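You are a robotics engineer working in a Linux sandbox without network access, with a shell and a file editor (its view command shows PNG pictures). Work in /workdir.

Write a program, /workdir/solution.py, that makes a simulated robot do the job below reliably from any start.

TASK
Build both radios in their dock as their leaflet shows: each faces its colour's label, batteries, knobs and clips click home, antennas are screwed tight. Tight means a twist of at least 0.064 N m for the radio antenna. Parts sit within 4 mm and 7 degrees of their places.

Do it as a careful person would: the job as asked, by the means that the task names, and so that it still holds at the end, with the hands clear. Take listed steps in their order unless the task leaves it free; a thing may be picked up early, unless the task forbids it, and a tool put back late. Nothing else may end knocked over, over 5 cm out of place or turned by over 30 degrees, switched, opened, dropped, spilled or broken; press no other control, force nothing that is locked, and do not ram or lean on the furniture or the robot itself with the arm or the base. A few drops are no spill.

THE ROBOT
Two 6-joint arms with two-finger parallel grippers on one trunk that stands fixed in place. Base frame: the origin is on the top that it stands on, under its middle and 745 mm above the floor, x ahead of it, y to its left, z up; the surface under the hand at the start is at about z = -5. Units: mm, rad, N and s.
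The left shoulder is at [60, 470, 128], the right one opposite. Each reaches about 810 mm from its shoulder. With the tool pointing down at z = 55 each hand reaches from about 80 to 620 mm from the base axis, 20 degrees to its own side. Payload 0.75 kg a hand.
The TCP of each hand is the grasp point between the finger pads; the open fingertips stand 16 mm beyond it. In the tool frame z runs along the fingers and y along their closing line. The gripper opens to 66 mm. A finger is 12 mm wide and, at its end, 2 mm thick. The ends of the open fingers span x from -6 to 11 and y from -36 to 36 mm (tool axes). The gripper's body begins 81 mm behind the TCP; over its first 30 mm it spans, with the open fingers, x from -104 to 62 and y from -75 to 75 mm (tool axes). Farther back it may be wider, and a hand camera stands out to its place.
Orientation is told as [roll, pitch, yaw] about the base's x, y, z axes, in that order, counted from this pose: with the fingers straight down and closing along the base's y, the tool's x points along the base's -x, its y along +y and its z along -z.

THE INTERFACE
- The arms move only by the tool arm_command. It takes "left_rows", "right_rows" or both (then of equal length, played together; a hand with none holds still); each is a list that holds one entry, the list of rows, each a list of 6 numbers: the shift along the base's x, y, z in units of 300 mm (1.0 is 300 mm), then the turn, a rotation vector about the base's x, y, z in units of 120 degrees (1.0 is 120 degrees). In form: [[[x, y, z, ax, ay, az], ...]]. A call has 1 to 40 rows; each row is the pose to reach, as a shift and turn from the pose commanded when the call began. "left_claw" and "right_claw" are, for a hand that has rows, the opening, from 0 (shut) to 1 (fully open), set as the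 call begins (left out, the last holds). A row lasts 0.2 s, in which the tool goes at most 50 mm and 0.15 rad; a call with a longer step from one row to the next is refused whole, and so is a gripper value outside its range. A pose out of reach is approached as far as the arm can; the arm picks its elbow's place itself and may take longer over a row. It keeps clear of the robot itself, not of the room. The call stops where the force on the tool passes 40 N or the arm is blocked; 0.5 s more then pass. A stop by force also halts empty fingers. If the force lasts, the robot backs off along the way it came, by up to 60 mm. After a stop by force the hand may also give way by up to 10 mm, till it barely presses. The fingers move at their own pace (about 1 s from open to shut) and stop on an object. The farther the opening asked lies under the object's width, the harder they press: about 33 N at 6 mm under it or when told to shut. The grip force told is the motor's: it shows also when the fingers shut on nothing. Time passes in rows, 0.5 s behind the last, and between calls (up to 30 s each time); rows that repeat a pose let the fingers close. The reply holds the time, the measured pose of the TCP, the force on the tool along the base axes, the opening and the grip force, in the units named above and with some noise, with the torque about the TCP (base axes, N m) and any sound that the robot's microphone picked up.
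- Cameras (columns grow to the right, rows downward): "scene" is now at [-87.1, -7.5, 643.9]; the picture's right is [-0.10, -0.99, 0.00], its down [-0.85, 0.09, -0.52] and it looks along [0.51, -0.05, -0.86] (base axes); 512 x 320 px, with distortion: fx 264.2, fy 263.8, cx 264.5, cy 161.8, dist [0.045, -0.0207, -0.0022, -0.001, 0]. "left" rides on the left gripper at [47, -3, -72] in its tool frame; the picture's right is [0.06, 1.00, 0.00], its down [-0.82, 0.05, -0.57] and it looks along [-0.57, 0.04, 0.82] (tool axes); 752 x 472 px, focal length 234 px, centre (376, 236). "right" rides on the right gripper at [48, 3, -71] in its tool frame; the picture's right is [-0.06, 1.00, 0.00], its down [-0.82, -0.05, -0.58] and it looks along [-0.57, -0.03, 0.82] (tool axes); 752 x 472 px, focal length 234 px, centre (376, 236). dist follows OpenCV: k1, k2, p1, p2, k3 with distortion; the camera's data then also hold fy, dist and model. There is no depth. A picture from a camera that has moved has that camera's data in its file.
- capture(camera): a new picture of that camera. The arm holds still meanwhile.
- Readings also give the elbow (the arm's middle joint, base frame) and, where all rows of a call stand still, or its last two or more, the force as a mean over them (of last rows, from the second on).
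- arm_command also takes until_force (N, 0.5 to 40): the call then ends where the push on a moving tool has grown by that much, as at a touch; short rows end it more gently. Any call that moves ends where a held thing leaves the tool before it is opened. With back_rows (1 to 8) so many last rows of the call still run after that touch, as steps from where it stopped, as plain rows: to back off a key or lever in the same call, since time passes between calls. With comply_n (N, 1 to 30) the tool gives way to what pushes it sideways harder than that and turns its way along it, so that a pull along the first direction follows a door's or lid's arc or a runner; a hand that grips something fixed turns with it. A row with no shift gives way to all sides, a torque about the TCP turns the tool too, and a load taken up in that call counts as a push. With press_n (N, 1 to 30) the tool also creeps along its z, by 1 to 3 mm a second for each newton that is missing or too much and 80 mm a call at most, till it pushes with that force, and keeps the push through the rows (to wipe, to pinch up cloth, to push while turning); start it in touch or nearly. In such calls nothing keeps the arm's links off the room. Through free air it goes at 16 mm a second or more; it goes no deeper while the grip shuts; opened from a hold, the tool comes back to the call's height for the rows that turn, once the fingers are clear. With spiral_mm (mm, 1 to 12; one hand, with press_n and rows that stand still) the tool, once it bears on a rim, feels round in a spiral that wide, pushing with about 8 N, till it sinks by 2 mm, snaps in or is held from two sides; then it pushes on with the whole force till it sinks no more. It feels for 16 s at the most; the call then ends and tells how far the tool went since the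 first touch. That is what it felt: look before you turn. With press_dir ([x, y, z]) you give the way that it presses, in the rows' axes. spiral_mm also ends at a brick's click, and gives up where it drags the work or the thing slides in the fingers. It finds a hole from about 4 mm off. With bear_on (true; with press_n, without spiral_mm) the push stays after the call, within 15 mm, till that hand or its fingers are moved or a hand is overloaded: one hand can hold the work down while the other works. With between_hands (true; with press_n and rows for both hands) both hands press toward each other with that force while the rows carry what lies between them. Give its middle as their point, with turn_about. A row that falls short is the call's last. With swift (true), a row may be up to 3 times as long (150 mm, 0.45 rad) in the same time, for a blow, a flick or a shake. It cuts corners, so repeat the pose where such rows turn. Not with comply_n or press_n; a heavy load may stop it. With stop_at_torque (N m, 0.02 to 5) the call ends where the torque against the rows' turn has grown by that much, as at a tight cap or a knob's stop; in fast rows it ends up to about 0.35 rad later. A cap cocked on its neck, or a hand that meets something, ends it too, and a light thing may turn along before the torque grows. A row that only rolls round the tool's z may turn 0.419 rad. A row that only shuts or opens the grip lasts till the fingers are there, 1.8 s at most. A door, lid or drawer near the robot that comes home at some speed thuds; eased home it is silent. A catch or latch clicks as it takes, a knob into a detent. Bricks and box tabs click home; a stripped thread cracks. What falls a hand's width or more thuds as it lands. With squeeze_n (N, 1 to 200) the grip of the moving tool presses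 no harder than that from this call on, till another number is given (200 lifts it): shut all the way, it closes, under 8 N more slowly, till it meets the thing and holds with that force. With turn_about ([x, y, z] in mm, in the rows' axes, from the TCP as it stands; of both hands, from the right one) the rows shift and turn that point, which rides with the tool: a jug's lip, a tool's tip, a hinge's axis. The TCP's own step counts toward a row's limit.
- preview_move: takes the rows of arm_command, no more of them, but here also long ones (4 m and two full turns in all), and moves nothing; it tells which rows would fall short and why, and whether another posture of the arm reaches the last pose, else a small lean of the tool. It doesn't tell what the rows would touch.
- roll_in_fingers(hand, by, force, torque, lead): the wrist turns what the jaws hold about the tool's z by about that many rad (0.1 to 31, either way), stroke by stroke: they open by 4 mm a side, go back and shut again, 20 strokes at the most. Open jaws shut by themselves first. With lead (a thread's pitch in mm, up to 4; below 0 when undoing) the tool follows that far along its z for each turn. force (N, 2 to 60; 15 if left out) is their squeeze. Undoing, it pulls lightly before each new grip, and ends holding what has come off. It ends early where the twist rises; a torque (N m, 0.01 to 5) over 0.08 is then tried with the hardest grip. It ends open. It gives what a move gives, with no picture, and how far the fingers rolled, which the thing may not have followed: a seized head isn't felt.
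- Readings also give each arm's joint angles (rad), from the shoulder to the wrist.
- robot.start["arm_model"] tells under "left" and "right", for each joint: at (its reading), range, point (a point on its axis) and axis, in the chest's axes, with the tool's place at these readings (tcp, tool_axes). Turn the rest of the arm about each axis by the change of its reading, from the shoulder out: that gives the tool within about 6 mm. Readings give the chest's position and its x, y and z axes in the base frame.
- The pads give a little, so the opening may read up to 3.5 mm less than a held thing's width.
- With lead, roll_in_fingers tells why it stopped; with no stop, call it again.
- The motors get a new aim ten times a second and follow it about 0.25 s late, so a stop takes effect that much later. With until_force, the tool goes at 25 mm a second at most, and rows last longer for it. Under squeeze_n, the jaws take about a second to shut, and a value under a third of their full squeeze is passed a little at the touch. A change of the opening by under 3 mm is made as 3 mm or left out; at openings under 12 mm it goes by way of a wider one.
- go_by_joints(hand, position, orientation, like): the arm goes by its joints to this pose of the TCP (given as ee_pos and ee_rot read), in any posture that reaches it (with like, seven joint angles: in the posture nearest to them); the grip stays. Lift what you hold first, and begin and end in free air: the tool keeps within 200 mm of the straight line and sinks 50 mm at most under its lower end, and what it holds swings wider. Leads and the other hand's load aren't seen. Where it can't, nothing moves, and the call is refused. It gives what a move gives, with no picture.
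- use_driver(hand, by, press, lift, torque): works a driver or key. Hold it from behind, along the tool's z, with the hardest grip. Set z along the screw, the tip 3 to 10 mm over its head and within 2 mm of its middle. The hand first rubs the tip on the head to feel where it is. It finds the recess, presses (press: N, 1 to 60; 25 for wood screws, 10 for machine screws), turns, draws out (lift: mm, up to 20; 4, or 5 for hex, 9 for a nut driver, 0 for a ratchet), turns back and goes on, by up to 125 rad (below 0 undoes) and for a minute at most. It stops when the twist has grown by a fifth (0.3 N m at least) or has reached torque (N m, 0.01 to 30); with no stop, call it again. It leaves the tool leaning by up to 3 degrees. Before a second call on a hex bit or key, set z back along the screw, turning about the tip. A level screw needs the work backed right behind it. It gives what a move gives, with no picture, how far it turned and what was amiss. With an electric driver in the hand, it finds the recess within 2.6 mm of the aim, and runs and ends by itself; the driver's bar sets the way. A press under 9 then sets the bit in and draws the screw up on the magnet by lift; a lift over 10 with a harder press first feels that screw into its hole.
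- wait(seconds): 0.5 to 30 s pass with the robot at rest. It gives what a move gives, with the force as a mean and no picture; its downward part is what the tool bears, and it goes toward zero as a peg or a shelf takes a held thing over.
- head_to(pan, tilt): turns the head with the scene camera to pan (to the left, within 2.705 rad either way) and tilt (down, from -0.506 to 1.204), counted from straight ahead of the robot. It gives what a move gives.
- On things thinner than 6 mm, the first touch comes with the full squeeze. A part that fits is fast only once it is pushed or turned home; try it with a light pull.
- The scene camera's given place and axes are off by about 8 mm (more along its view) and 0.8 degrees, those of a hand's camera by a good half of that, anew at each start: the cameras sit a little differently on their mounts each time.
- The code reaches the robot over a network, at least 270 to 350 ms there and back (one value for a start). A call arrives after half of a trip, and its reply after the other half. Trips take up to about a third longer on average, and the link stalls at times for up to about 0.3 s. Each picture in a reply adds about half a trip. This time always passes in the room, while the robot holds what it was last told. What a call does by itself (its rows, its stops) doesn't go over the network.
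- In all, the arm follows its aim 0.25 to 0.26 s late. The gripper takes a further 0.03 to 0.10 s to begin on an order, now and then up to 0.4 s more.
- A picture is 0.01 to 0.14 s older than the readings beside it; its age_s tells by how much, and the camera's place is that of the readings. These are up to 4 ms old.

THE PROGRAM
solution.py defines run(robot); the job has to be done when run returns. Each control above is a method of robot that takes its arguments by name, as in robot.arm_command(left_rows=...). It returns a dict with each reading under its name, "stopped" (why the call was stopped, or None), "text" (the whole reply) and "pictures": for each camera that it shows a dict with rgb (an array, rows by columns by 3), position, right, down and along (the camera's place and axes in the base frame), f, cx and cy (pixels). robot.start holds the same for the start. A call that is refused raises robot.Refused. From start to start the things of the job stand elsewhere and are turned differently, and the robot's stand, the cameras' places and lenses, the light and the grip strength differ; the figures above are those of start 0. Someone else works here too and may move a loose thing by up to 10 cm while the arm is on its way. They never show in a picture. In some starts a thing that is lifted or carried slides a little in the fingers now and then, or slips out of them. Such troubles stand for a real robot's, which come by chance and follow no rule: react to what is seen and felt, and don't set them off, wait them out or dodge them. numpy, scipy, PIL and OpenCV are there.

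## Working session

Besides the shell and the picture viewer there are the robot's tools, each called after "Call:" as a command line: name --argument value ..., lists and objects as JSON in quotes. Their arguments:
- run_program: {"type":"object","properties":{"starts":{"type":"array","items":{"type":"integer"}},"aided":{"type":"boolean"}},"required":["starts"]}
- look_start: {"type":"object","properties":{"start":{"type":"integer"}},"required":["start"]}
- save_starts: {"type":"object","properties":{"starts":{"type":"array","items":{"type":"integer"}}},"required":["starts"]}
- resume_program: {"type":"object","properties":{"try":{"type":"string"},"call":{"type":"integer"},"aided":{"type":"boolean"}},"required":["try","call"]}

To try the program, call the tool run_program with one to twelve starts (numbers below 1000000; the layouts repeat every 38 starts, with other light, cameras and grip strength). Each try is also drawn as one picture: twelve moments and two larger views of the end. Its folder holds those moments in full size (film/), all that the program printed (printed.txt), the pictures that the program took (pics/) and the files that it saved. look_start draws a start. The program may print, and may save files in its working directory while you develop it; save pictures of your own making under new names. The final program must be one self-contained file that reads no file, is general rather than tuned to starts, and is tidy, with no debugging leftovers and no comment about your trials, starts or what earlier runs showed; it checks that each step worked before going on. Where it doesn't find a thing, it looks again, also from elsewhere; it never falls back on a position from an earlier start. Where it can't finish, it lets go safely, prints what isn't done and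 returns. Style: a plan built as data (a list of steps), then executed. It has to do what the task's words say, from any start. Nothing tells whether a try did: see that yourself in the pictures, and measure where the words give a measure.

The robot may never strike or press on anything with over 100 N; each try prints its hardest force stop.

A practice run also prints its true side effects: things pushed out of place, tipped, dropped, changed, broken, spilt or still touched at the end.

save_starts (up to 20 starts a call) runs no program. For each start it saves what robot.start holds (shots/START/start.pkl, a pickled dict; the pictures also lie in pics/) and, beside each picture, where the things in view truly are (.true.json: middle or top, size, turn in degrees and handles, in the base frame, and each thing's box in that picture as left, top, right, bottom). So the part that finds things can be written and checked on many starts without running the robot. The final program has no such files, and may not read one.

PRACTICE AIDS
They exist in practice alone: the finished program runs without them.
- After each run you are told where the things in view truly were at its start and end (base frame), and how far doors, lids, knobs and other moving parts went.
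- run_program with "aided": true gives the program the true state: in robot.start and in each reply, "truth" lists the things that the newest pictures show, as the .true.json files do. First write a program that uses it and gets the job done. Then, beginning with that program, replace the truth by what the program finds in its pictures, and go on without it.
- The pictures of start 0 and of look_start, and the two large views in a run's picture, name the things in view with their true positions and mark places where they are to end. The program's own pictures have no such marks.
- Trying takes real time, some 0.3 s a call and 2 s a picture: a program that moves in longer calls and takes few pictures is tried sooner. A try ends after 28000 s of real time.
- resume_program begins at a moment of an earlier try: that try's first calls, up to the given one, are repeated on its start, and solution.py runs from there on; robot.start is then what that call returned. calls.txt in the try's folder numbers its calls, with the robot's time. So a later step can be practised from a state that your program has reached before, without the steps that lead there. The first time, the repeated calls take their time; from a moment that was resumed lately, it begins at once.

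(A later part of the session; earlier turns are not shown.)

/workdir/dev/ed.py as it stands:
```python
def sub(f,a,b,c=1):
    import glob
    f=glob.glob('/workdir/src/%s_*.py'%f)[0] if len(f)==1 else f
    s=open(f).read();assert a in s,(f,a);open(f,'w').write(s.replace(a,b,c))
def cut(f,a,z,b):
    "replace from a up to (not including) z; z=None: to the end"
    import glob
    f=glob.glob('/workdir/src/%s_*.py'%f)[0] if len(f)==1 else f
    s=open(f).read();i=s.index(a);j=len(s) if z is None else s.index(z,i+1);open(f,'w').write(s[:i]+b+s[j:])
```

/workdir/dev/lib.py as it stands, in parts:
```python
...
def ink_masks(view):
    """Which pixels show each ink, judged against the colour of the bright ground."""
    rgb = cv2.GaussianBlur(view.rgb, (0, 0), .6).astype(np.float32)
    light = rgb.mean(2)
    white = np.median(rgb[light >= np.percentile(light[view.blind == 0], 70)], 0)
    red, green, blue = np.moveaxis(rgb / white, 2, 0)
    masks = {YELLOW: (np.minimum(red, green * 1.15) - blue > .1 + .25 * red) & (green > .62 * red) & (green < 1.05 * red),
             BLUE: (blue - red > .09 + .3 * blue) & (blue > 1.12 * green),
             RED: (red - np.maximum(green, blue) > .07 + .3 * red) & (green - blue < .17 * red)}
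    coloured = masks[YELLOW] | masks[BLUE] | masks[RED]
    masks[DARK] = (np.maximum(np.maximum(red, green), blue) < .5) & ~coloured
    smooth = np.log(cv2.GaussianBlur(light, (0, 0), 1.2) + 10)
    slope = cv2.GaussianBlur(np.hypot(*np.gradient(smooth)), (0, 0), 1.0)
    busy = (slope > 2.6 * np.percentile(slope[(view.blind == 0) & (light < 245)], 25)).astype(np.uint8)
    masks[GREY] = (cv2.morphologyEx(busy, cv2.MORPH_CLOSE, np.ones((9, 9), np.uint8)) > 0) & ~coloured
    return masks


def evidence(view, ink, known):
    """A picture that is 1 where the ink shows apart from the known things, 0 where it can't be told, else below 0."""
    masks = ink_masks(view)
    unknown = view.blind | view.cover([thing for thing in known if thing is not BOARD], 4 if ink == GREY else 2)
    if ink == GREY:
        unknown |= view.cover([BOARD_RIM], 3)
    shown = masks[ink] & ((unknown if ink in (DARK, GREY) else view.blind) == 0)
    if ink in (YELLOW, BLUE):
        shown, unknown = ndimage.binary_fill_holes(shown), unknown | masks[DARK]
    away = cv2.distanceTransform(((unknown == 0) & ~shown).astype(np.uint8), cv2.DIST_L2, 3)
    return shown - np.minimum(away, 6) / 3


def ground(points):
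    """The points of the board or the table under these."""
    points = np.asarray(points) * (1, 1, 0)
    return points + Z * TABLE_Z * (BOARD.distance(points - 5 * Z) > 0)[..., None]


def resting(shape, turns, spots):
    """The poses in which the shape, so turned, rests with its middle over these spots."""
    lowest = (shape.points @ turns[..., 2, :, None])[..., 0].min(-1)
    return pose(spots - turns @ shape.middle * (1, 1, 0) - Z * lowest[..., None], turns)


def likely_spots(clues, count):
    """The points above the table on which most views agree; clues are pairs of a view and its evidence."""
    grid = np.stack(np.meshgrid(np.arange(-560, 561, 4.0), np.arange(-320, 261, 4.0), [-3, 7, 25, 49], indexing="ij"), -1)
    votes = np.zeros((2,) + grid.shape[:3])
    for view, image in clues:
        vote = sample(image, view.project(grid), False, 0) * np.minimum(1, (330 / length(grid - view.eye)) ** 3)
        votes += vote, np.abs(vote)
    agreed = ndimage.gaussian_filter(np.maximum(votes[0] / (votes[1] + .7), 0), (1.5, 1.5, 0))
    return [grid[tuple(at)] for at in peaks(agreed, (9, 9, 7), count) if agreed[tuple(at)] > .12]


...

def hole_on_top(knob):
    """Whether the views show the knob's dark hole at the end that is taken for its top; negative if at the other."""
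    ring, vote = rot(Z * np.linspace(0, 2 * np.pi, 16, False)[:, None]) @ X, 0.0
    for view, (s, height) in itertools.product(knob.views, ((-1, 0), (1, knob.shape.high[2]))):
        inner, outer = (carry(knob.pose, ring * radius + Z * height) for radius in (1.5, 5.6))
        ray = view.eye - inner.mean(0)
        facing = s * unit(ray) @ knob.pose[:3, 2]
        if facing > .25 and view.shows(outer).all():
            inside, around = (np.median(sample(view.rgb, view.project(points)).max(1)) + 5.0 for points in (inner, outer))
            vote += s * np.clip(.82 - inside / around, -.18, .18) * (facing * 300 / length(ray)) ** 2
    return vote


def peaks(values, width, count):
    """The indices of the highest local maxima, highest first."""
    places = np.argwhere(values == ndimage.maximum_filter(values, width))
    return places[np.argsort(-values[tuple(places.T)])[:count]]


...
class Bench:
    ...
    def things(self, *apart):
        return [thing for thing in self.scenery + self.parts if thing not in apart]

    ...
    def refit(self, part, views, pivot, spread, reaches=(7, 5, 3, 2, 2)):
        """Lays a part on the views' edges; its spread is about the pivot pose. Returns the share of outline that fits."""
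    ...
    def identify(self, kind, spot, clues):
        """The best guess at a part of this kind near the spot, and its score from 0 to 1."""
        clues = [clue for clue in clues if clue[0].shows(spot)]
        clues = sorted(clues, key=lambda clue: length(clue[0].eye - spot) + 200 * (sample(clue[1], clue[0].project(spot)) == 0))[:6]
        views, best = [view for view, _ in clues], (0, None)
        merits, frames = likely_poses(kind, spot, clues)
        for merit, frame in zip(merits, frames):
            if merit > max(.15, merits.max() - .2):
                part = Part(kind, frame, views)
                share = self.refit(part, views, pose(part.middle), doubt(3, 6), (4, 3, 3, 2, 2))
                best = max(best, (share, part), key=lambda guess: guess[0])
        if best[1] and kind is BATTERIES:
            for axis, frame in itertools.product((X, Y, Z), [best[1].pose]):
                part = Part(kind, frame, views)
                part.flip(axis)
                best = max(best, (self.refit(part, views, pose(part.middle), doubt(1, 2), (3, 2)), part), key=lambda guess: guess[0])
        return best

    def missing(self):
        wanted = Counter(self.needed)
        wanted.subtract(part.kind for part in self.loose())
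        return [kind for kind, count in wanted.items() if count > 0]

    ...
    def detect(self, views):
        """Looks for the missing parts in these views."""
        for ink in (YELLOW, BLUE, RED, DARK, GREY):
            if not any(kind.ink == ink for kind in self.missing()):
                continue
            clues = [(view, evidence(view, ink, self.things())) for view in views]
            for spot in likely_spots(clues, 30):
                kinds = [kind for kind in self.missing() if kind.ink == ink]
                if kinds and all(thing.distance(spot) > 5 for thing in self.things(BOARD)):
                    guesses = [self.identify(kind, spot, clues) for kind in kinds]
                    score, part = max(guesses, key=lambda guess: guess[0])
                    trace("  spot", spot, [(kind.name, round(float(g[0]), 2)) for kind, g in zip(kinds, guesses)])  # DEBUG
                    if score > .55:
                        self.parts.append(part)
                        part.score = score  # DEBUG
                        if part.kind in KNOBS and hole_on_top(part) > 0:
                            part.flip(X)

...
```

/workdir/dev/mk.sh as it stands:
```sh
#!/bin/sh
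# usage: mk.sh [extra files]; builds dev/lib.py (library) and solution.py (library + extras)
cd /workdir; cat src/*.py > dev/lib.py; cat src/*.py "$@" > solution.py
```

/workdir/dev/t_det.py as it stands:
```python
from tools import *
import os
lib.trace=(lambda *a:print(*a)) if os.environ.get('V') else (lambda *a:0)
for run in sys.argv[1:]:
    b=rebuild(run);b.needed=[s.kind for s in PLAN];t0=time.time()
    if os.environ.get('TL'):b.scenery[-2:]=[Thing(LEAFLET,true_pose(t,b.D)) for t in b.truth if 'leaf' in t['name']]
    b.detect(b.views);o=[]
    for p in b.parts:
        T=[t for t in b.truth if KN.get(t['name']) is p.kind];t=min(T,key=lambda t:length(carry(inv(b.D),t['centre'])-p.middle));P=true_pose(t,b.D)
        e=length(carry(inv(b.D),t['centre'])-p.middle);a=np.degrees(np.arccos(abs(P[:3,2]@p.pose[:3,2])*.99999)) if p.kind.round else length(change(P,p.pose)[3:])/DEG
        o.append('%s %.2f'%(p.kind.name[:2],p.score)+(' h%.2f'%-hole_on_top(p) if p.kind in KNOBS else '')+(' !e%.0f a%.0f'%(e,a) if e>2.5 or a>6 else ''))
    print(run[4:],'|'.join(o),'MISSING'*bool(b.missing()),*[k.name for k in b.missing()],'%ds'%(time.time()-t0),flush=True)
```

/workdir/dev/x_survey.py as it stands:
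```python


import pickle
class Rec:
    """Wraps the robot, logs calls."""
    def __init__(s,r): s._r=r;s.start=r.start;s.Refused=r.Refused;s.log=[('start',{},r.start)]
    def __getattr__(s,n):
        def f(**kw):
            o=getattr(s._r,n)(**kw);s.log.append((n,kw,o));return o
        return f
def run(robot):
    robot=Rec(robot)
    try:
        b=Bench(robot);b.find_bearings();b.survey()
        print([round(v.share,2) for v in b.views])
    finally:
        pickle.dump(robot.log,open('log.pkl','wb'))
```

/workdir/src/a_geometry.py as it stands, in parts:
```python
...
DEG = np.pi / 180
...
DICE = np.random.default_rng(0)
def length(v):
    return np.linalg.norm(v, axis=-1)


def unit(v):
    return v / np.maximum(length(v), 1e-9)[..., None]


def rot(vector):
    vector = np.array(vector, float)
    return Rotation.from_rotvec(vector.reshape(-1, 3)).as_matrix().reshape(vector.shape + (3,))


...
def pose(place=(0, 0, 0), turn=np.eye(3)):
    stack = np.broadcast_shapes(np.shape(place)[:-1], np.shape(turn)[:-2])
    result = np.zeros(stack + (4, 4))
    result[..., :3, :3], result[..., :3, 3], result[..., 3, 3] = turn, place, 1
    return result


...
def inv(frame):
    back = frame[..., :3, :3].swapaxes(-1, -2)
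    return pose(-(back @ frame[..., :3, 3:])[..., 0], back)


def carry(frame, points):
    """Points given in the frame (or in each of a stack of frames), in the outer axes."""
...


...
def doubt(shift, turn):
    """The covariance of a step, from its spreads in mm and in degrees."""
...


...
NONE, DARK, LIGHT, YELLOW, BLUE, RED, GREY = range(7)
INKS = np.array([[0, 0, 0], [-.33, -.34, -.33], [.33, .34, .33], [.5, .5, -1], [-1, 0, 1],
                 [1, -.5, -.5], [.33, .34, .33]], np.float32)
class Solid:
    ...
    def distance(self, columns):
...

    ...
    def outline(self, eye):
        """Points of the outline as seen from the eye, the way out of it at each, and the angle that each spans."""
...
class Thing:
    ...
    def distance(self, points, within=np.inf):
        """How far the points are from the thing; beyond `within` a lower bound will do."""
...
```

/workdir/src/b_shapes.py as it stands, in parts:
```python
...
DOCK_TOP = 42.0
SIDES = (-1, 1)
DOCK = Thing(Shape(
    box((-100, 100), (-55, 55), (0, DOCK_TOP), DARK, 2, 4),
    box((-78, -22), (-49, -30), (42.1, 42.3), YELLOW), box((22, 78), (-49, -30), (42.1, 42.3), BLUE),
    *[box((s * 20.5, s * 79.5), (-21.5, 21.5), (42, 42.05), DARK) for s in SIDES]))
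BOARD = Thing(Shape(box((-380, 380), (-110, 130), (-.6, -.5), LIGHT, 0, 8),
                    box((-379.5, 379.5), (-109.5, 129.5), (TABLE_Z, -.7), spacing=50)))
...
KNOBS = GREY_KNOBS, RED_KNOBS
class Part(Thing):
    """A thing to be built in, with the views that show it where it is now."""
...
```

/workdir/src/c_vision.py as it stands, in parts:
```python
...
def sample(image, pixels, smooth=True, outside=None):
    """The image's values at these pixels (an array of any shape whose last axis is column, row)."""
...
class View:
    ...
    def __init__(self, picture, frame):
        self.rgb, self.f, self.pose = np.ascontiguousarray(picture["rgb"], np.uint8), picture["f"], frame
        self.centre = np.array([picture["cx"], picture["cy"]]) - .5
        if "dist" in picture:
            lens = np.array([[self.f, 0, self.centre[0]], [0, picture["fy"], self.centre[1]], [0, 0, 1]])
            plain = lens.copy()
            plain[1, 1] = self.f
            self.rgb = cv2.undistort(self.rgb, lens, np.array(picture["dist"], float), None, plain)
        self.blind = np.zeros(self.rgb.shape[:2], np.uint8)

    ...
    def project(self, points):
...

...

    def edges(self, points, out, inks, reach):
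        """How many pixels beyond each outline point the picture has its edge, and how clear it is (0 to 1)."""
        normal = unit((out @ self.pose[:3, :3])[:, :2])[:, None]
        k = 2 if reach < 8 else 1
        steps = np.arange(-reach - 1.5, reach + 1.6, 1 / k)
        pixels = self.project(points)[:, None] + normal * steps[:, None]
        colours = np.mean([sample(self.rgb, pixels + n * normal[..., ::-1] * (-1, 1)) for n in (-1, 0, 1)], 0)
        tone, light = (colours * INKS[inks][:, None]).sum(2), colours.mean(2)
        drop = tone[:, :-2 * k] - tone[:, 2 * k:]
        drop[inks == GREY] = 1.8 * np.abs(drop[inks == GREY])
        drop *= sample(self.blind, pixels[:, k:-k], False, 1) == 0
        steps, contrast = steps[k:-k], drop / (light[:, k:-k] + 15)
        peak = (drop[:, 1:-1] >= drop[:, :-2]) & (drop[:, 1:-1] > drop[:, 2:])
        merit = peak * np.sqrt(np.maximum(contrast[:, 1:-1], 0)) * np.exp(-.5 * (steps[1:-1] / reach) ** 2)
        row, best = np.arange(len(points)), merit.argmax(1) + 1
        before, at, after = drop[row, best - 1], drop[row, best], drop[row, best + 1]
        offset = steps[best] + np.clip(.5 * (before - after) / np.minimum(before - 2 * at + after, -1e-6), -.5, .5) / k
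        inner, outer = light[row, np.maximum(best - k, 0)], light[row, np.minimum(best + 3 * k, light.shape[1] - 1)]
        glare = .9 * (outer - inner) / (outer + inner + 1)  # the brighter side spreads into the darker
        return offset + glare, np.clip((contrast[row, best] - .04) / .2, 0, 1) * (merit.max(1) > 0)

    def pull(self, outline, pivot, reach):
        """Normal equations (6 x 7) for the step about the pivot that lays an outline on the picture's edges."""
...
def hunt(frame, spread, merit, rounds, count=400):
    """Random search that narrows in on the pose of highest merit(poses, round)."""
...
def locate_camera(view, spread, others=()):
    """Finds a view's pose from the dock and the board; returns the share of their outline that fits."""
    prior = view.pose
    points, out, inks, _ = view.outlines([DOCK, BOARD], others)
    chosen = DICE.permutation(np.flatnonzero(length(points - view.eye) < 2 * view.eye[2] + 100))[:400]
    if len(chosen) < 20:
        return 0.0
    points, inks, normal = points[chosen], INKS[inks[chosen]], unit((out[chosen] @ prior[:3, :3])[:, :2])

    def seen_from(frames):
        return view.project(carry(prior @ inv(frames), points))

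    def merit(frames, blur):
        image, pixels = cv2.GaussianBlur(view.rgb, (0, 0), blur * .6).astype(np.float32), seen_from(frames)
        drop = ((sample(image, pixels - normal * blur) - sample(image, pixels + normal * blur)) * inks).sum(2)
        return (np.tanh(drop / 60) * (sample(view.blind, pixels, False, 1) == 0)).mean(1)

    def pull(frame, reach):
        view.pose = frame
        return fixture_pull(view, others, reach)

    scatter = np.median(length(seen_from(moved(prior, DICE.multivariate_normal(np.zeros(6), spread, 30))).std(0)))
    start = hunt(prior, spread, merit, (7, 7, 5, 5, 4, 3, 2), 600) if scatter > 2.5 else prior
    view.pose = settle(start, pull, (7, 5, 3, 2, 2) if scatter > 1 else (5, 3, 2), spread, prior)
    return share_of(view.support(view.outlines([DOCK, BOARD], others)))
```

View /workdir/pics/a.png

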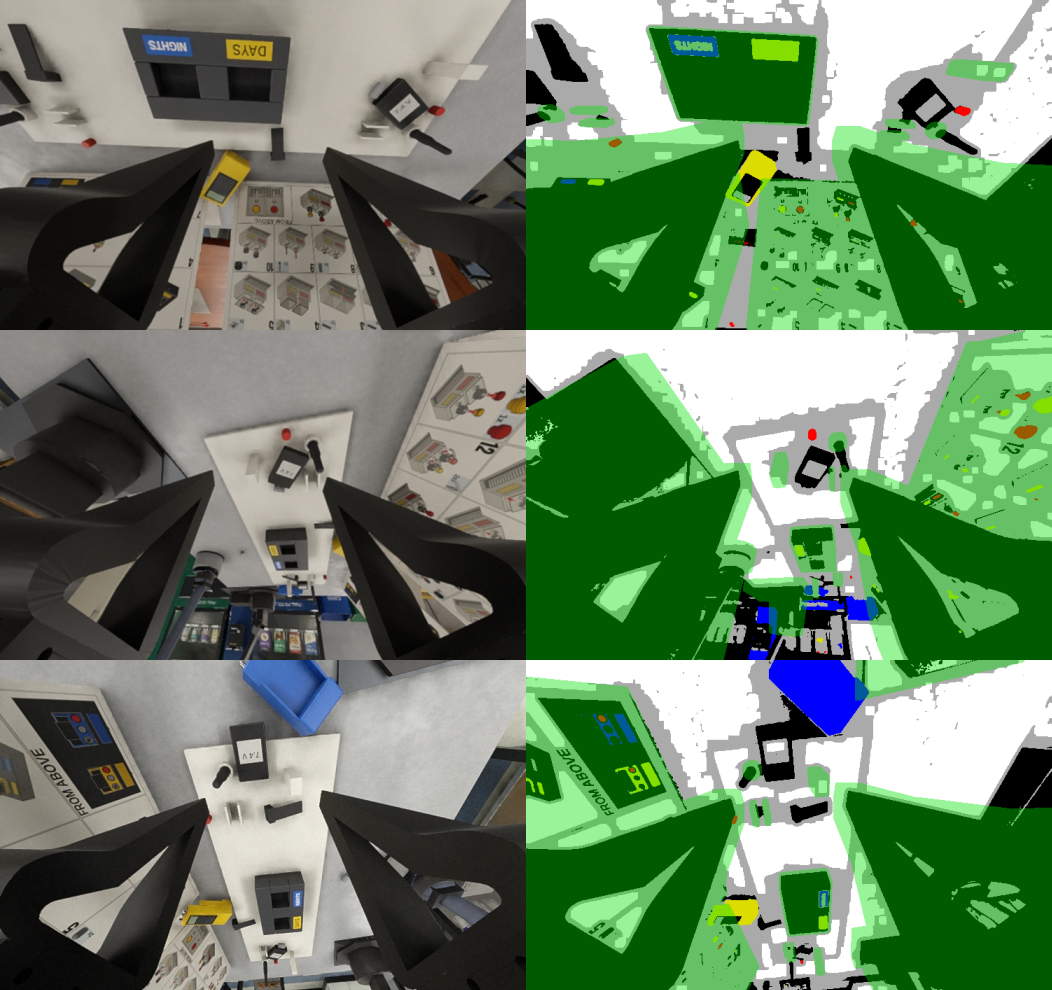

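```bash
cd /workdir/dev; python - <<'E'
from ed import *
sub('c',"    def edges(self",'''    def contrast(self, pixels, out, inks, blur):
        """How well (-1 to 1) the picture, blurred by so many pixels, shows outline points at these pixels."""
        if blur not in self.blurred:
            self.blurred[blur] = cv2.GaussianBlur(self.rgb, (0, 0), blur * .6)
        normal = unit((out @ self.pose[:3, :3])[:, :2])
        inner, outer = (sample(self.blurred[blur], pixels + s * blur * normal).astype(np.float32) for s in SIDES)
        drop = np.einsum("...ij,ij->...i", inner - outer, INKS[inks]) / ((inner + outer) @ INKS[LIGHT] / 2 + 15)
        return np.tanh(np.where(inks == GREY, 8 * np.abs(drop), 2.5 * drop)) * (sample(self.blind, pixels, False, 1) == 0)

    def edges(self''')
sub('c',"        self.blind = np.zeros(self.rgb.shape[:2], np.uint8)","        self.blind, self.blurred = np.zeros(self.rgb.shape[:2], np.uint8), {}")
cut('c',"    points, inks, normal = points[chosen]","\n    def seen_from","    points, out, inks = points[chosen], out[chosen], inks[chosen]\n")
cut('c',"        image, pixels = cv2.GaussianBlur","\n    def pull(frame","        return view.contrast(seen_from(frames), out, inks, blur).mean(1)\n")
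cut('f',"    masks[DARK] =","    return masks",'''    masks[DARK] = (np.maximum(np.maximum(red, green), blue) < .46) & ~coloured
    level = np.log(light + 10)
    detail = cv2.GaussianBlur(np.abs(cv2.GaussianBlur(level, (0, 0), 1) - cv2.GaussianBlur(level, (0, 0), 2.5)), (0, 0), 1.5)
    busy = (detail > 2.8 * np.percentile(detail[(view.blind == 0) & (light < 245)], 25)).astype(np.uint8)
    masks[GREY] = (cv2.morphologyEx(busy, cv2.MORPH_CLOSE, np.ones((7, 7), np.uint8)) > 0) & ~coloured & (green < .95)
''')
sub('f',"    away = cv2.distanceT","    if ink == DARK:\n        unknown |= ndimage.binary_fill_holes(shown)\n    away = cv2.distanceT")
cut('f',"def likely_spots","def hole_on_top",'''def likely_spots(clues, size):
    """The middles of the patches above the table on which most views agree; a clue is a view and its evidence."""
    grid = np.stack(np.meshgrid(np.arange(-540, 541, 4.0), np.arange(-300, 261, 4.0), [7, 25, 49], indexing="ij"), -1)
    grid, votes = grid + ground(grid) * Z, np.zeros((2,) + grid.shape[:3])
    for view, image in clues:
        vote = sample(image, view.project(grid), False, 0) * np.minimum(1, (330 / length(grid - view.eye)) ** 3)
        votes += vote, np.abs(vote)
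    agreed = np.maximum(votes[0] / (votes[1] + 1) - .3, 0) * (grid[..., 2] < 1.5 * size)
    spots, smooth = [], ndimage.gaussian_filter(agreed.sum(2), size / 12)
    for i, j in peaks(smooth, int(size / 4) * 2 + 1, 24):
        if smooth[i, j] > .03:
            weight = agreed ** 2 * (length(grid[..., :2] - grid[i, j, 0, :2]) < size) + 1e-12
            spots.append(np.tensordot(weight, grid, 3) / weight.sum())
    return spots


def rough_poses(kind, spot, clues, count):
    """Resting poses of the middle of a part near the spot, in which it lies best within its ink."""
    shape, found = kind.shape, []
    points = DICE.permutation(shape.points)[:90]
    tilts = ([X * 90, X * 55] if kind in KNOBS else [X * 90] if kind.round
             else [X * t for t in (0, 72, 96, 180, -90)] + [Y * 90, Y * -90])
    headings = range(0, 360, 20)
    for tilt, heading in [*itertools.product(tilts, headings), (0 * X, 0)]:
        spots = ground(spot + DICE.normal(size=(60, 3)) * shape.radius * .22)
        spots[DOCK.distance(spots + Z) < -8, 2] = DOCK_TOP
        frames = resting(shape, rot(Z * heading * DEG) @ rot(tilt * DEG), spots)
        placed = carry(frames, points)
        merits = np.mean([sample(image, view.project(placed), True, 0).mean(1) for view, image in clues], 0)
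        if kind not in KNOBS or tilt[0] != 90 or heading < 180:
            found.append((merits.max() - .2 * (tilt[0] == 55), frames[merits.argmax()] @ pose(shape.middle)))
    found.sort(key=lambda one: -one[0])
    return [frame for merit, frame in found[:count] if merit > max(.05, found[0][0] - .45)]


def sharpened(kind, middle, views, things):
    """Shifts a rough pose of a part's middle to where its outline shows best. Returns how well, and the part."""
    part = Part(kind, middle @ pose(-kind.shape.middle), views)
    marks = []
    for view in views:
        points, out, inks, weight = view.outline(part, things)
        if len(points) > 5:
            chosen = DICE.choice(len(points), 50, p=weight / weight.sum())
            marks.append((view, carry(inv(middle), points[chosen]), out[chosen], inks[chosen], weight.sum()))

    def merit(frames, blur):
        total = sum(size * view.contrast(view.project(carry(frames, points)), out, inks, blur).mean(-1)
                    for view, points, out, inks, size in marks)
        return total / sum(mark[-1] for mark in marks)

    if not marks:
        return 0, part
    small = kind in KNOBS
    spread = doubt((3.5, 3.5, 1), (2, 2, 8)) if small else doubt(kind.shape.radius * np.array([.1, .1, .07]), 7)
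    middle = hunt(middle, spread, merit, (2, 2, 1) if small else (6, 6, 4, 4, 2, 2), 160)
    part.pose = middle @ pose(-kind.shape.middle)
    return merit(middle, 1), part


''')
cut('g',"        merits, frames = likely_poses","        if best[1] and kind is BATT",'''        guesses = [sharpened(kind, middle, views[:5], self.things()) for middle in rough_poses(kind, spot, clues, 12)]
        for _, part in sorted(guesses, key=lambda guess: -guess[0])[:3]:
            share = self.refit(part, views, pose(part.middle), doubt(2, 1.5 if kind in KNOBS else 5), (4, 3, 3, 2, 2))
            best = max(best, (share, part), key=lambda guess: guess[0])
''')
sub('g',"        views, best = [view for view, _ in clues], (0, None)\n","        views, best = [view for view, _ in clues], (0, None)\n        if len(views) < 2:\n            return best\n")
sub('g',"likely_spots(clues, 30)","likely_spots(clues, min(kind.shape.radius for kind in self.missing() if kind.ink == ink))")
sub('g',"all(thing.distance(spot) > 5 for thing in self.things(BOARD))","all(part.distance(spot) > 4 for part in self.parts)")
sub('/workdir/dev/t_det.py',"print(*a)","print(*a[1].round().astype(int),*['%s %.2f'%(k[:2],s) for k,s in a[2]],end='; ')")
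E
sh mk.sh dev/x_survey.py; export OMP_NUM_THREADS=1 OPENBLAS_NUM_THREADS=1; (TL=1 python t_det.py 012_start5 021_start4 >/tmp/p1 &  V=1 TL=1 python t_det.py 012_start0; wait; cat /tmp/p1)
```

```text
-3 183 16 ye 0.51; -54 -40 24 ye 0.20; 356 225 21 ye 0.41; 240 233 32 ye 0.49; 428 -42 14 bl 0.80; -367 31 7 re 0.96; 264 123 7 re 0.94; 7 205 26 ba 0.33 cl 0.42 an 0.38; -279 14 12 ba 0.98 cl 0.51 an 0.50; -103 127 5 ba 0.22 cl 0.34 an 0.22; 263 -9 12 ba 0.00 cl 0.97 an 0.25; 390 -9 10 ba 0.62 cl 0.53 an 0.50; 341 24 13 cl 0.47 an 0.39; 522 -98 24 cl 0.00 an 0.00; -96 144 6 gr 0.58; 12 227 8 gr 0.71; start0 bl 0.80 !e1 a10|re 0.96 h0.43|re 0.94 h0.51|ba 0.98|cl 0.97|ba 0.62 !e71 a176|gr 0.58 h0.52 !e205 a90|gr 0.71 h0.03 !e331 a78 MISSING yellow body clip antenna 21s
start5 ye 0.80|bl 0.87|re 0.96 h0.05|re 0.94 h0.84|cl 0.94|cl 0.93|ba 0.87 !e1 a177|ba 0.82 !e8 a180|an 0.76|gr 0.87 h0.02|gr 0.78 h0.15 !e306 a41 MISSING antenna 19s
start4 ye 0.75|bl 0.78|re 0.94 h0.63 !e2 a7|re 0.90 h0.52|an 0.88|an 0.83|gr 0.60 h0.03 !e13 a6|gr 0.62 h0.03 !e103 a63 MISSING battery clip 14s
```

Call:
run_program --starts '[3,7,13,14,15,17,20,26,34,37]' --aided true

```text
start 3: the program ran to its end; ended at 123 s after 43 calls; force stops 0; side effects: none; picture: runs/024_start3/film.png
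truly, at the start (base frame, mm): yellow radio body middle [398.0, 21.0, 60.0], turned -173.0 degrees; blue radio body middle [203.0, -301.0, 60.0], turned -109.0 degrees; battery pack middle [424.0, 170.0, 7.0], turned 8.0 degrees; grey channel knob middle [232.0, 468.0, -1.0], turned 50.0 degrees; red volume knob middle [213.0, 19.0, 10.0], turned -58.0 degrees; belt clip middle [312.0, 450.0, -1.0], turned 146.0 degrees; radio antenna middle [350.0, 419.0, 44.0], turned -88.0 degrees; battery pack middle [278.0, -315.0, 8.0], turned -163.0 degrees; grey channel knob middle [315.0, -253.0, 8.0], turned -163.0 degrees; red volume knob middle [284.0, -187.0, 10.0], turned -77.0 degrees; belt clip middle [356.0, -161.0, 15.0], turned -155.0 degrees; radio antenna middle [369.0, -271.0, 44.0], turned -88.0 degrees; radio leaflet middle [583.0, -147.0, 124.0], turned -85.0 degrees; sauce pump leaflet middle [597.0, 306.0, 124.0], turned -88.0 degrees
truly, at the end (base frame, mm): yellow radio body middle [398.0, 21.0, 60.0], turned -173.0 degrees; blue radio body middle [203.0, -301.0, 60.0], turned -109.0 degrees; battery pack middle [424.0, 170.0, 7.0], turned 8.0 degrees; grey channel knob middle [232.0, 468.0, -1.0], turned 50.0 degrees; red volume knob middle [213.0, 19.0, 10.0], turned -58.0 degrees; belt clip middle [312.0, 450.0, -1.0], turned 146.0 degrees; radio antenna middle [350.0, 419.0, 44.0], turned -88.0 degrees; battery pack middle [278.0, -315.0, 8.0], turned -163.0 degrees; grey channel knob middle [315.0, -253.0, 8.0], turned -163.0 degrees; red volume knob middle [284.0, -187.0, 10.0], turned -77.0 degrees; belt clip middle [356.0, -161.0, 15.0], turned -155.0 degrees; radio antenna middle [369.0, -271.0, 44.0], turned -88.0 degrees; sauce pump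 leaflet middle [597.0, 306.0, 124.0], turned -88.0 degrees
[np.float64(0.97), np.float64(0.92), np.float64(0.91), np.float64(0.79), np.float64(0.81), np.float64(0.9), np.float64(0.82), np.float64(0.84), np.float64(0.98), np.float64(0.96), np.float64(0.93), np.float64(0.93), np.float64(0.76), np.float64(0.58), np.float64(0.83), np.float64(0.88), np.float64(0.77), np.float64(0.81)]

start 7: the program ran to its end; ended at 144 s after 44 calls; force stops 0; side effects: none; picture: runs/024_start7/film.png
truly, at the start (base frame, mm): yellow radio body middle [385.0, 282.0, 12.0], turned -76.0 degrees; blue radio body middle [453.0, 40.0, 14.0], turned 126.0 degrees; battery pack middle [162.0, 164.0, 12.0], turned -153.0 degrees; grey channel knob middle [434.0, -86.0, 1.0], turned 31.0 degrees; red volume knob middle [109.0, 171.0, 12.0], turned -122.0 degrees; belt clip middle [98.0, 216.0, 7.0], turned 176.0 degrees; radio antenna middle [243.0, 353.0, 46.0], turned -76.0 degrees; battery pack middle [201.0, -166.0, 12.0], turned -123.0 degrees; grey channel knob middle [251.0, -206.0, 11.0], turned 2.0 degrees; red volume knob middle [450.0, -143.0, 1.0], turned 106.0 degrees; belt clip middle [278.0, -355.0, 7.0], turned 31.0 degrees; radio antenna middle [416.0, -315.0, 46.0], turned -76.0 degrees; twin radio dock middle [262.0, 1.0, 25.0], turned -76.0 degrees; white parts board middle [271.0, 4.0, 30.0], turned -76.0 degrees; sauce pump leaflet middle [529.0, 309.0, 126.0], turned -72.0 degrees; radio leaflet middle [612.0, -163.0, 126.0], turned -72.0 degrees
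truly, at the end (base frame, mm): yellow radio body middle [385.0, 282.0, 12.0], turned -76.0 degrees; blue radio body middle [453.0, 40.0, 14.0], turned 126.0 degrees; battery pack middle [162.0, 164.0, 12.0], turned -153.0 degrees; grey channel knob middle [434.0, -86.0, 1.0], turned 31.0 degrees; red volume knob middle [109.0, 171.0, 12.0], turned -122.0 degrees; belt clip middle [98.0, 216.0, 7.0], turned 176.0 degrees; radio antenna middle [243.0, 353.0, 46.0], turned -76.0 degrees; battery pack middle [201.0, -166.0, 12.0], turned -123.0 degrees; grey channel knob middle [251.0, -206.0, 11.0], turned 2.0 degrees; red volume knob middle [450.0, -143.0, 1.0], turned 106.0 degrees; belt clip middle [278.0, -355.0, 7.0], turned 31.0 degrees; radio antenna middle [416.0, -315.0, 46.0], turned -76.0 degrees; sauce pump leaflet middle [529.0, 309.0, 126.0], turned -72.0 degrees
[np.float64(0.98), np.float64(0.93), np.float64(0.88), np.float64(0.9), np.float64(0.86), np.float64(0.98), np.float64(0.84), np.float64(0.87), np.float64(0.87), np.float64(0.88), np.float64(0.95), np.float64(0.98), np.float64(0.89), np.float64(0.88), np.float64(0.84), np.float64(0.86), np.float64(0.91), np.float64(0.87)]

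start 13: the program ran to its end; ended at 129 s after 42 calls; force stops 0; side effects: none; picture: runs/024_start13/film.png
truly, at the start (base frame, mm): yellow radio body middle [301.0, 148.0, 66.0], turned 74.0 degrees; blue radio body middle [234.0, -210.0, 66.0], turned -71.0 degrees; battery pack middle [190.0, 138.0, 15.0], turned 169.0 degrees; grey channel knob middle [314.0, 19.0, 15.0], turned -65.0 degrees; red volume knob middle [289.0, 264.0, 16.0], turned 148.0 degrees; belt clip middle [303.0, 322.0, 7.0], turned -17.0 degrees; radio antenna middle [226.0, 342.0, 50.0], turned -77.0 degrees; battery pack middle [337.0, -28.0, 15.0], turned -8.0 degrees; grey channel knob middle [412.0, -95.0, 8.0], turned 14.0 degrees; red volume knob middle [178.0, -338.0, 5.0], turned 115.0 degrees; belt clip middle [313.0, -274.0, 11.0], turned -38.0 degrees; radio antenna middle [383.0, -330.0, 50.0], turned -77.0 degrees; twin radio dock middle [236.0, -10.0, 28.0], turned -77.0 degrees; white parts board middle [246.0, -7.0, 33.0], turned -77.0 degrees; sauce pump leaflet middle [490.0, 281.0, 130.0], turned -77.0 degrees; radio leaflet middle [581.0, -191.0, 130.0], turned -78.0 degrees
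truly, at the end (base frame, mm): yellow radio body middle [301.0, 148.0, 66.0], turned 74.0 degrees; blue radio body middle [234.0, -210.0, 66.0], turned -71.0 degrees; battery pack middle [190.0, 138.0, 15.0], turned 169.0 degrees; grey channel knob middle [314.0, 19.0, 15.0], turned -65.0 degrees; red volume knob middle [289.0, 264.0, 16.0], turned 148.0 degrees; belt clip middle [303.0, 322.0, 7.0], turned -17.0 degrees; radio antenna middle [226.0, 342.0, 50.0], turned -77.0 degrees; battery pack middle [337.0, -28.0, 15.0], turned -8.0 degrees; grey channel knob middle [412.0, -95.0, 8.0], turned 14.0 degrees; red volume knob middle [178.0, -338.0, 5.0], turned 115.0 degrees; belt clip middle [313.0, -274.0, 11.0], turned -38.0 degrees; radio antenna middle [383.0, -330.0, 50.0], turned -77.0 degrees; sauce pump leaflet middle [490.0, 281.0, 130.0], turned -77.0 degrees
[np.float64(0.93), np.float64(0.79), np.float64(0.81), np.float64(0.81), np.float64(0.85), np.float64(0.81), np.float64(0.93), np.float64(0.81), np.float64(0.93), np.float64(0.88), np.float64(0.92), np.float64(0.9), np.float64(0.81), np.float64(0.85), np.float64(0.83), np.float64(0.93), np.float64(0.88), np.float64(0.92)]

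start 14: the program ran to its end; ended at 120 s after 42 calls; force stops 0; side effects: none; picture: runs/024_start14/film.png
truly, at the start (base frame, mm): yellow radio body middle [237.0, 472.0, 12.0], turned -163.0 degrees; blue radio body middle [91.0, -333.0, 20.0], turned -62.0 degrees; battery pack middle [185.0, 266.0, 9.0], turned -42.0 degrees; grey channel knob middle [194.0, 148.0, 9.0], turned -178.0 degrees; red volume knob middle [314.0, 170.0, 11.0], turned 127.0 degrees; belt clip middle [332.0, 310.0, 6.0], turned 129.0 degrees; radio antenna middle [377.0, 362.0, 45.0], turned -94.0 degrees; battery pack middle [179.0, -246.0, 10.0], turned -105.0 degrees; grey channel knob middle [164.0, 32.0, 4.0], turned 136.0 degrees; red volume knob middle [376.0, -41.0, 11.0], turned 110.0 degrees; belt clip middle [375.0, 10.0, 6.0], turned 24.0 degrees; radio antenna middle [332.0, -326.0, 45.0], turned -94.0 degrees; radio leaflet middle [564.0, -278.0, 125.0], turned -88.0 degrees; sauce pump leaflet middle [612.0, 227.0, 125.0], turned -94.0 degrees
truly, at the end (base frame, mm): yellow radio body middle [237.0, 472.0, 12.0], turned -163.0 degrees; blue radio body middle [91.0, -333.0, 20.0], turned -62.0 degrees; battery pack middle [185.0, 266.0, 9.0], turned -42.0 degrees; grey channel knob middle [194.0, 148.0, 9.0], turned -178.0 degrees; red volume knob middle [314.0, 170.0, 11.0], turned 127.0 degrees; belt clip middle [332.0, 310.0, 6.0], turned 129.0 degrees; radio antenna middle [377.0, 362.0, 45.0], turned -94.0 degrees; battery pack middle [179.0, -246.0, 10.0], turned -105.0 degrees; grey channel knob middle [164.0, 32.0, 4.0], turned 136.0 degrees; red volume knob middle [376.0, -41.0, 11.0], turned 110.0 degrees; belt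 clip middle [375.0, 10.0, 6.0], turned 24.0 degrees; radio antenna middle [332.0, -326.0, 45.0], turned -94.0 degrees; radio leaflet middle [564.0, -278.0, 125.0], turned -88.0 degrees
[np.float64(0.95), np.float64(0.96), np.float64(0.94), np.float64(0.91), np.float64(0.97), np.float64(0.9), np.float64(0.92), np.float64(0.92), np.float64(0.81), np.float64(0.9), np.float64(0.9), np.float64(0.88), np.float64(0.83), np.float64(0.8), np.float64(0.82), np.float64(0.86), np.float64(0.89), np.float64(0.9)]

start 15: the program ran to its end; ended at 140 s after 43 calls; force stops 0; side effects: none; picture: runs/024_start15/film.png
truly, at the start (base frame, mm): yellow radio body middle [63.0, 181.0, 16.0], turned -30.0 degrees; blue radio body middle [529.0, -308.0, 36.0], turned 103.0 degrees; battery pack middle [369.0, 120.0, 14.0], turned 97.0 degrees; grey channel knob middle [112.0, 172.0, 3.0], turned -174.0 degrees; red volume knob middle [306.0, 214.0, 14.0], turned 14.0 degrees; belt clip middle [363.0, 162.0, 3.0], turned 98.0 degrees; radio antenna middle [277.0, 346.0, 48.0], turned -78.0 degrees; battery pack middle [160.0, -28.0, 12.0], turned 92.0 degrees; grey channel knob middle [200.0, -130.0, 13.0], turned -128.0 degrees; red volume knob middle [381.0, 82.0, 14.0], turned -122.0 degrees; belt clip middle [403.0, -141.0, 9.0], turned -126.0 degrees; radio antenna middle [418.0, -330.0, 48.0], turned -78.0 degrees; radio leaflet middle [647.0, -242.0, 129.0], turned -76.0 degrees; sauce pump leaflet middle [540.0, 278.0, 129.0], turned -78.0 degrees
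truly, at the end (base frame, mm): yellow radio body middle [63.0, 181.0, 16.0], turned -30.0 degrees; blue radio body middle [529.0, -308.0, 36.0], turned 103.0 degrees; battery pack middle [369.0, 120.0, 14.0], turned 97.0 degrees; grey channel knob middle [112.0, 172.0, 3.0], turned -174.0 degrees; red volume knob middle [306.0, 214.0, 14.0], turned 14.0 degrees; belt clip middle [363.0, 162.0, 3.0], turned 98.0 degrees; radio antenna middle [277.0, 346.0, 48.0], turned -78.0 degrees; battery pack middle [160.0, -28.0, 12.0], turned 92.0 degrees; grey channel knob middle [200.0, -130.0, 13.0], turned -128.0 degrees; red volume knob middle [381.0, 82.0, 14.0], turned -122.0 degrees; belt clip middle [403.0, -141.0, 9.0], turned -126.0 degrees; radio antenna middle [418.0, -330.0, 48.0], turned -78.0 degrees; sauce pump leaflet middle [540.0, 278.0, 129.0], turned -78.0 degrees
[np.float64(0.92), np.float64(0.9), np.float64(0.9), np.float64(0.87), np.float64(0.93), np.float64(0.92), np.float64(0.88), np.float64(0.67), np.float64(0.96), np.float64(0.95), np.float64(0.93), np.float64(0.89), np.float64(0.96), np.float64(0.85), np.float64(0.89), np.float64(0.85), np.float64(0.92), np.float64(0.88)]

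start 17: the program ran to its end; ended at 130 s after 42 calls; force stops 0; side effects: none; picture: runs/024_start17/film.png
truly, at the start (base frame, mm): yellow radio body middle [347.0, -61.0, 68.0], turned -51.0 degrees; blue radio body middle [0.0, -98.0, 16.0], turned 92.0 degrees; battery pack middle [331.0, 238.0, 17.0], turned 89.0 degrees; grey channel knob middle [260.0, 159.0, 16.0], turned -160.0 degrees; red volume knob middle [143.0, 191.0, 18.0], turned -141.0 degrees; belt clip middle [120.0, 61.0, 8.0], turned 162.0 degrees; radio antenna middle [314.0, 358.0, 52.0], turned -91.0 degrees; battery pack middle [159.0, -330.0, 17.0], turned 169.0 degrees; grey channel knob middle [342.0, -137.0, 16.0], turned -81.0 degrees; red volume knob middle [140.0, -207.0, 18.0], turned 6.0 degrees; belt clip middle [251.0, -261.0, 22.0], turned -115.0 degrees; radio antenna middle [298.0, -332.0, 52.0], turned -91.0 degrees; twin radio dock middle [236.0, 15.0, 30.0], turned -91.0 degrees; sauce pump leaflet middle [555.0, 232.0, 132.0], turned -91.0 degrees; white parts board middle [246.0, 15.0, 35.0], turned -91.0 degrees; radio leaflet middle [512.0, -306.0, 132.0], turned -96.0 degrees
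truly, at the end (base frame, mm): yellow radio body middle [347.0, -61.0, 68.0], turned -51.0 degrees; blue radio body middle [0.0, -98.0, 16.0], turned 92.0 degrees; battery pack middle [331.0, 238.0, 17.0], turned 89.0 degrees; grey channel knob middle [260.0, 159.0, 16.0], turned -160.0 degrees; red volume knob middle [143.0, 191.0, 18.0], turned -141.0 degrees; belt clip middle [120.0, 61.0, 8.0], turned 162.0 degrees; radio antenna middle [314.0, 358.0, 52.0], turned -91.0 degrees; battery pack middle [159.0, -330.0, 17.0], turned 169.0 degrees; grey channel knob middle [342.0, -137.0, 16.0], turned -81.0 degrees; red volume knob middle [140.0, -207.0, 18.0], turned 6.0 degrees; belt clip middle [251.0, -261.0, 22.0], turned -115.0 degrees; radio antenna middle [298.0, -332.0, 52.0], turned -91.0 degrees; radio leaflet middle [512.0, -306.0, 132.0], turned -96.0 degrees; sauce pump leaflet middle [555.0, 232.0, 132.0], turned -91.0 degrees
[np.float64(0.94), np.float64(0.98), np.float64(0.92), np.float64(0.91), np.float64(0.92), np.float64(0.86), np.float64(0.9), np.float64(0.86), np.float64(0.9), np.float64(0.94), np.float64(0.93), np.float64(0.92), np.float64(0.82), np.float64(0.88), np.float64(0.77), np.float64(0.65), np.float64(0.95), np.float64(0.84)]

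start 20: the program ran to its end; ended at 123 s after 41 calls; force stops 0; side effects: none; picture: runs/024_start20/film.png
truly, at the start (base frame, mm): yellow radio body middle [473.0, -136.0, 61.0], turned 19.0 degrees; blue radio body middle [373.0, 32.0, 67.0], turned 15.0 degrees; battery pack middle [239.0, 155.0, 16.0], turned 129.0 degrees; grey channel knob middle [215.0, -183.0, 16.0], turned 60.0 degrees; red volume knob middle [291.0, 201.0, 17.0], turned -147.0 degrees; belt clip middle [132.0, 250.0, 9.0], turned 108.0 degrees; radio antenna middle [284.0, 322.0, 51.0], turned -81.0 degrees; battery pack middle [369.0, -90.0, 16.0], turned -172.0 degrees; grey channel knob middle [281.0, -409.0, 16.0], turned 25.0 degrees; red volume knob middle [178.0, -3.0, 17.0], turned 109.0 degrees; belt clip middle [351.0, -324.0, 12.0], turned -164.0 degrees; radio antenna middle [395.0, -359.0, 51.0], turned -81.0 degrees; twin radio dock middle [270.0, -30.0, 29.0], turned -81.0 degrees; white parts board middle [280.0, -28.0, 34.0], turned -81.0 degrees; sauce pump leaflet middle [543.0, 243.0, 131.0], turned -81.0 degrees; radio leaflet middle [590.0, -199.0, 131.0], turned -82.0 degrees
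truly, at the end (base frame, mm): yellow radio body middle [473.0, -136.0, 61.0], turned 19.0 degrees; blue radio body middle [373.0, 32.0, 67.0], turned 15.0 degrees; battery pack middle [239.0, 155.0, 16.0], turned 129.0 degrees; grey channel knob middle [215.0, -183.0, 16.0], turned 60.0 degrees; red volume knob middle [291.0, 201.0, 17.0], turned -147.0 degrees; belt clip middle [132.0, 250.0, 9.0], turned 108.0 degrees; radio antenna middle [284.0, 322.0, 51.0], turned -81.0 degrees; battery pack middle [369.0, -90.0, 16.0], turned -172.0 degrees; grey channel knob middle [281.0, -409.0, 16.0], turned 25.0 degrees; red volume knob middle [178.0, -3.0, 17.0], turned 109.0 degrees; belt clip middle [351.0, -324.0, 12.0], turned -164.0 degrees; radio antenna middle [395.0, -359.0, 51.0], turned -81.0 degrees; sauce pump leaflet middle [543.0, 243.0, 131.0], turned -81.0 degrees
[np.float64(0.9), np.float64(0.9), np.float64(0.86), np.float64(0.88), np.float64(0.85), np.float64(0.95), np.float64(0.84), np.float64(0.89), np.float64(0.74), np.float64(0.91), np.float64(0.95), np.float64(0.87), np.float64(0.97), np.float64(0.93), np.float64(0.85), np.float64(0.75), np.float64(0.9), np.float64(0.98)]

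start 26: the program ran to its end; ended at 127 s after 43 calls; force stops 0; side effects: none; picture: runs/024_start26/film.png
truly, at the start (base frame, mm): yellow radio body middle [10.0, 101.0, 13.0], turned -92.0 degrees; blue radio body middle [211.0, -260.0, 62.0], turned 128.0 degrees; battery pack middle [114.0, 2.0, 11.0], turned -157.0 degrees; grey channel knob middle [281.0, 400.0, 0.0], turned -20.0 degrees; red volume knob middle [199.0, 259.0, 12.0], turned -156.0 degrees; belt clip middle [163.0, 336.0, 7.0], turned 161.0 degrees; radio antenna middle [208.0, 344.0, 46.0], turned -77.0 degrees; battery pack middle [358.0, -92.0, 11.0], turned -176.0 degrees; grey channel knob middle [298.0, -397.0, 0.0], turned -93.0 degrees; red volume knob middle [136.0, -205.0, 0.0], turned 102.0 degrees; belt clip middle [131.0, -105.0, 3.0], turned 70.0 degrees; radio antenna middle [358.0, -330.0, 46.0], turned -77.0 degrees; sauce pump leaflet middle [472.0, 279.0, 126.0], turned -77.0 degrees; radio leaflet middle [556.0, -183.0, 126.0], turned -77.0 degrees
truly, at the end (base frame, mm): yellow radio body middle [10.0, 101.0, 13.0], turned -92.0 degrees; blue radio body middle [211.0, -260.0, 62.0], turned 128.0 degrees; battery pack middle [114.0, 2.0, 11.0], turned -157.0 degrees; grey channel knob middle [281.0, 400.0, 0.0], turned -20.0 degrees; red volume knob middle [199.0, 259.0, 12.0], turned -156.0 degrees; belt clip middle [163.0, 336.0, 7.0], turned 161.0 degrees; radio antenna middle [208.0, 344.0, 46.0], turned -77.0 degrees; battery pack middle [358.0, -92.0, 11.0], turned -176.0 degrees; grey channel knob middle [298.0, -397.0, 0.0], turned -93.0 degrees; red volume knob middle [136.0, -205.0, 0.0], turned 102.0 degrees; belt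 clip middle [131.0, -105.0, 3.0], turned 70.0 degrees; radio antenna middle [358.0, -330.0, 46.0], turned -77.0 degrees; sauce pump leaflet middle [472.0, 279.0, 126.0], turned -77.0 degrees
[np.float64(0.95), np.float64(0.82), np.float64(0.79), np.float64(0.88), np.float64(0.94), np.float64(0.82), np.float64(0.6), np.float64(0.93), np.float64(0.84), np.float64(0.89), np.float64(0.97), np.float64(0.94), np.float64(0.78), np.float64(0.87), np.float64(0.9), np.float64(0.88), np.float64(0.83), np.float64(0.73)]

start 34: the program ran to its end; ended at 130 s after 41 calls; force stops 0; side effects: none; picture: runs/024_start34/film.png
truly, at the start (base frame, mm): yellow radio body middle [188.0, 260.0, 63.0], turned 14.0 degrees; blue radio body middle [72.0, -201.0, 63.0], turned 85.0 degrees; battery pack middle [391.0, 105.0, 11.0], turned 143.0 degrees; grey channel knob middle [357.0, 207.0, 11.0], turned -103.0 degrees; red volume knob middle [455.0, 270.0, 1.0], turned -104.0 degrees; belt clip middle [350.0, 389.0, 3.0], turned -49.0 degrees; radio antenna middle [383.0, 340.0, 46.0], turned -104.0 degrees; battery pack middle [127.0, 33.0, 12.0], turned 110.0 degrees; grey channel knob middle [103.0, -73.0, 11.0], turned 142.0 degrees; red volume knob middle [249.0, -398.0, 1.0], turned 165.0 degrees; belt clip middle [199.0, -195.0, 7.0], turned -165.0 degrees; radio antenna middle [216.0, -330.0, 46.0], turned -104.0 degrees; twin radio dock middle [231.0, 22.0, 25.0], turned -104.0 degrees; radio leaflet middle [428.0, -254.0, 127.0], turned -107.0 degrees; white parts board middle [241.0, 19.0, 30.0], turned -104.0 degrees; sauce pump leaflet middle [590.0, 164.0, 127.0], turned -104.0 degrees
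truly, at the end (base frame, mm): yellow radio body middle [188.0, 260.0, 63.0], turned 14.0 degrees; blue radio body middle [72.0, -201.0, 63.0], turned 85.0 degrees; battery pack middle [391.0, 105.0, 11.0], turned 143.0 degrees; grey channel knob middle [357.0, 207.0, 11.0], turned -103.0 degrees; red volume knob middle [455.0, 270.0, 1.0], turned -104.0 degrees; belt clip middle [350.0, 389.0, 3.0], turned -49.0 degrees; radio antenna middle [383.0, 340.0, 46.0], turned -104.0 degrees; battery pack middle [127.0, 33.0, 12.0], turned 110.0 degrees; grey channel knob middle [103.0, -73.0, 11.0], turned 142.0 degrees; red volume knob middle [249.0, -398.0, 1.0], turned 165.0 degrees; belt clip middle [199.0, -195.0, 7.0], turned -165.0 degrees; radio antenna middle [216.0, -330.0, 46.0], turned -104.0 degrees; radio leaflet middle [428.0, -254.0, 127.0], turned -107.0 degrees
[np.float64(0.93), np.float64(0.88), np.float64(0.89), np.float64(0.81), np.float64(0.8), np.float64(0.76), np.float64(0.85), np.float64(0.82), np.float64(0.85), np.float64(0.96), np.float64(0.94), np.float64(0.84), np.float64(0.78), np.float64(0.87), np.float64(0.92), np.float64(0.83), np.float64(0.91), np.float64(0.85)]

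start 37: the program ran to its end; ended at 135 s after 44 calls; force stops 0; side effects: none; picture: runs/024_start37/film.png
truly, at the start (base frame, mm): yellow radio body middle [110.0, 69.0, 63.0], turned -133.0 degrees; blue radio body middle [83.0, -57.0, 63.0], turned -86.0 degrees; battery pack middle [173.0, 260.0, 12.0], turned -158.0 degrees; grey channel knob middle [220.0, 253.0, 11.0], turned 95.0 degrees; red volume knob middle [368.0, 201.0, 13.0], turned -78.0 degrees; belt clip middle [318.0, 230.0, 17.0], turned 74.0 degrees; radio antenna middle [349.0, 328.0, 47.0], turned -103.0 degrees; battery pack middle [174.0, -196.0, 12.0], turned -4.0 degrees; grey channel knob middle [353.0, 43.0, 6.0], turned -18.0 degrees; red volume knob middle [167.0, -243.0, 13.0], turned 128.0 degrees; belt clip middle [233.0, -354.0, 8.0], turned 162.0 degrees; radio antenna middle [191.0, -344.0, 47.0], turned -103.0 degrees; radio leaflet middle [425.0, -260.0, 127.0], turned -101.0 degrees; sauce pump leaflet middle [558.0, 155.0, 127.0], turned -103.0 degrees; yellow plug middle [785.0, -559.0, 1.0], turned -13.0 degrees
truly, at the end (base frame, mm): yellow radio body middle [110.0, 69.0, 63.0], turned -133.0 degrees; blue radio body middle [83.0, -57.0, 63.0], turned -86.0 degrees; battery pack middle [173.0, 260.0, 12.0], turned -158.0 degrees; grey channel knob middle [220.0, 253.0, 11.0], turned 95.0 degrees; red volume knob middle [368.0, 201.0, 13.0], turned -78.0 degrees; belt clip middle [318.0, 230.0, 17.0], turned 74.0 degrees; radio antenna middle [349.0, 328.0, 47.0], turned -103.0 degrees; battery pack middle [174.0, -196.0, 12.0], turned -4.0 degrees; grey channel knob middle [353.0, 43.0, 6.0], turned -18.0 degrees; red volume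 knob middle [167.0, -243.0, 13.0], turned 128.0 degrees; belt clip middle [233.0, -354.0, 8.0], turned 162.0 degrees; radio antenna middle [191.0, -344.0, 47.0], turned -103.0 degrees; radio leaflet middle [425.0, -260.0, 127.0], turned -101.0 degrees
[np.float64(0.95), np.float64(0.87), np.float64(0.9), np.float64(0.83), np.float64(0.86), np.float64(0.87), np.float64(0.92), np.float64(0.84), np.float64(0.91), np.float64(0.92), np.float64(0.83), np.float64(0.87), np.float64(0.79), np.float64(1.0), np.float64(0.85), np.float64(0.84), np.float64(0.77), np.float64(0.74)]
```

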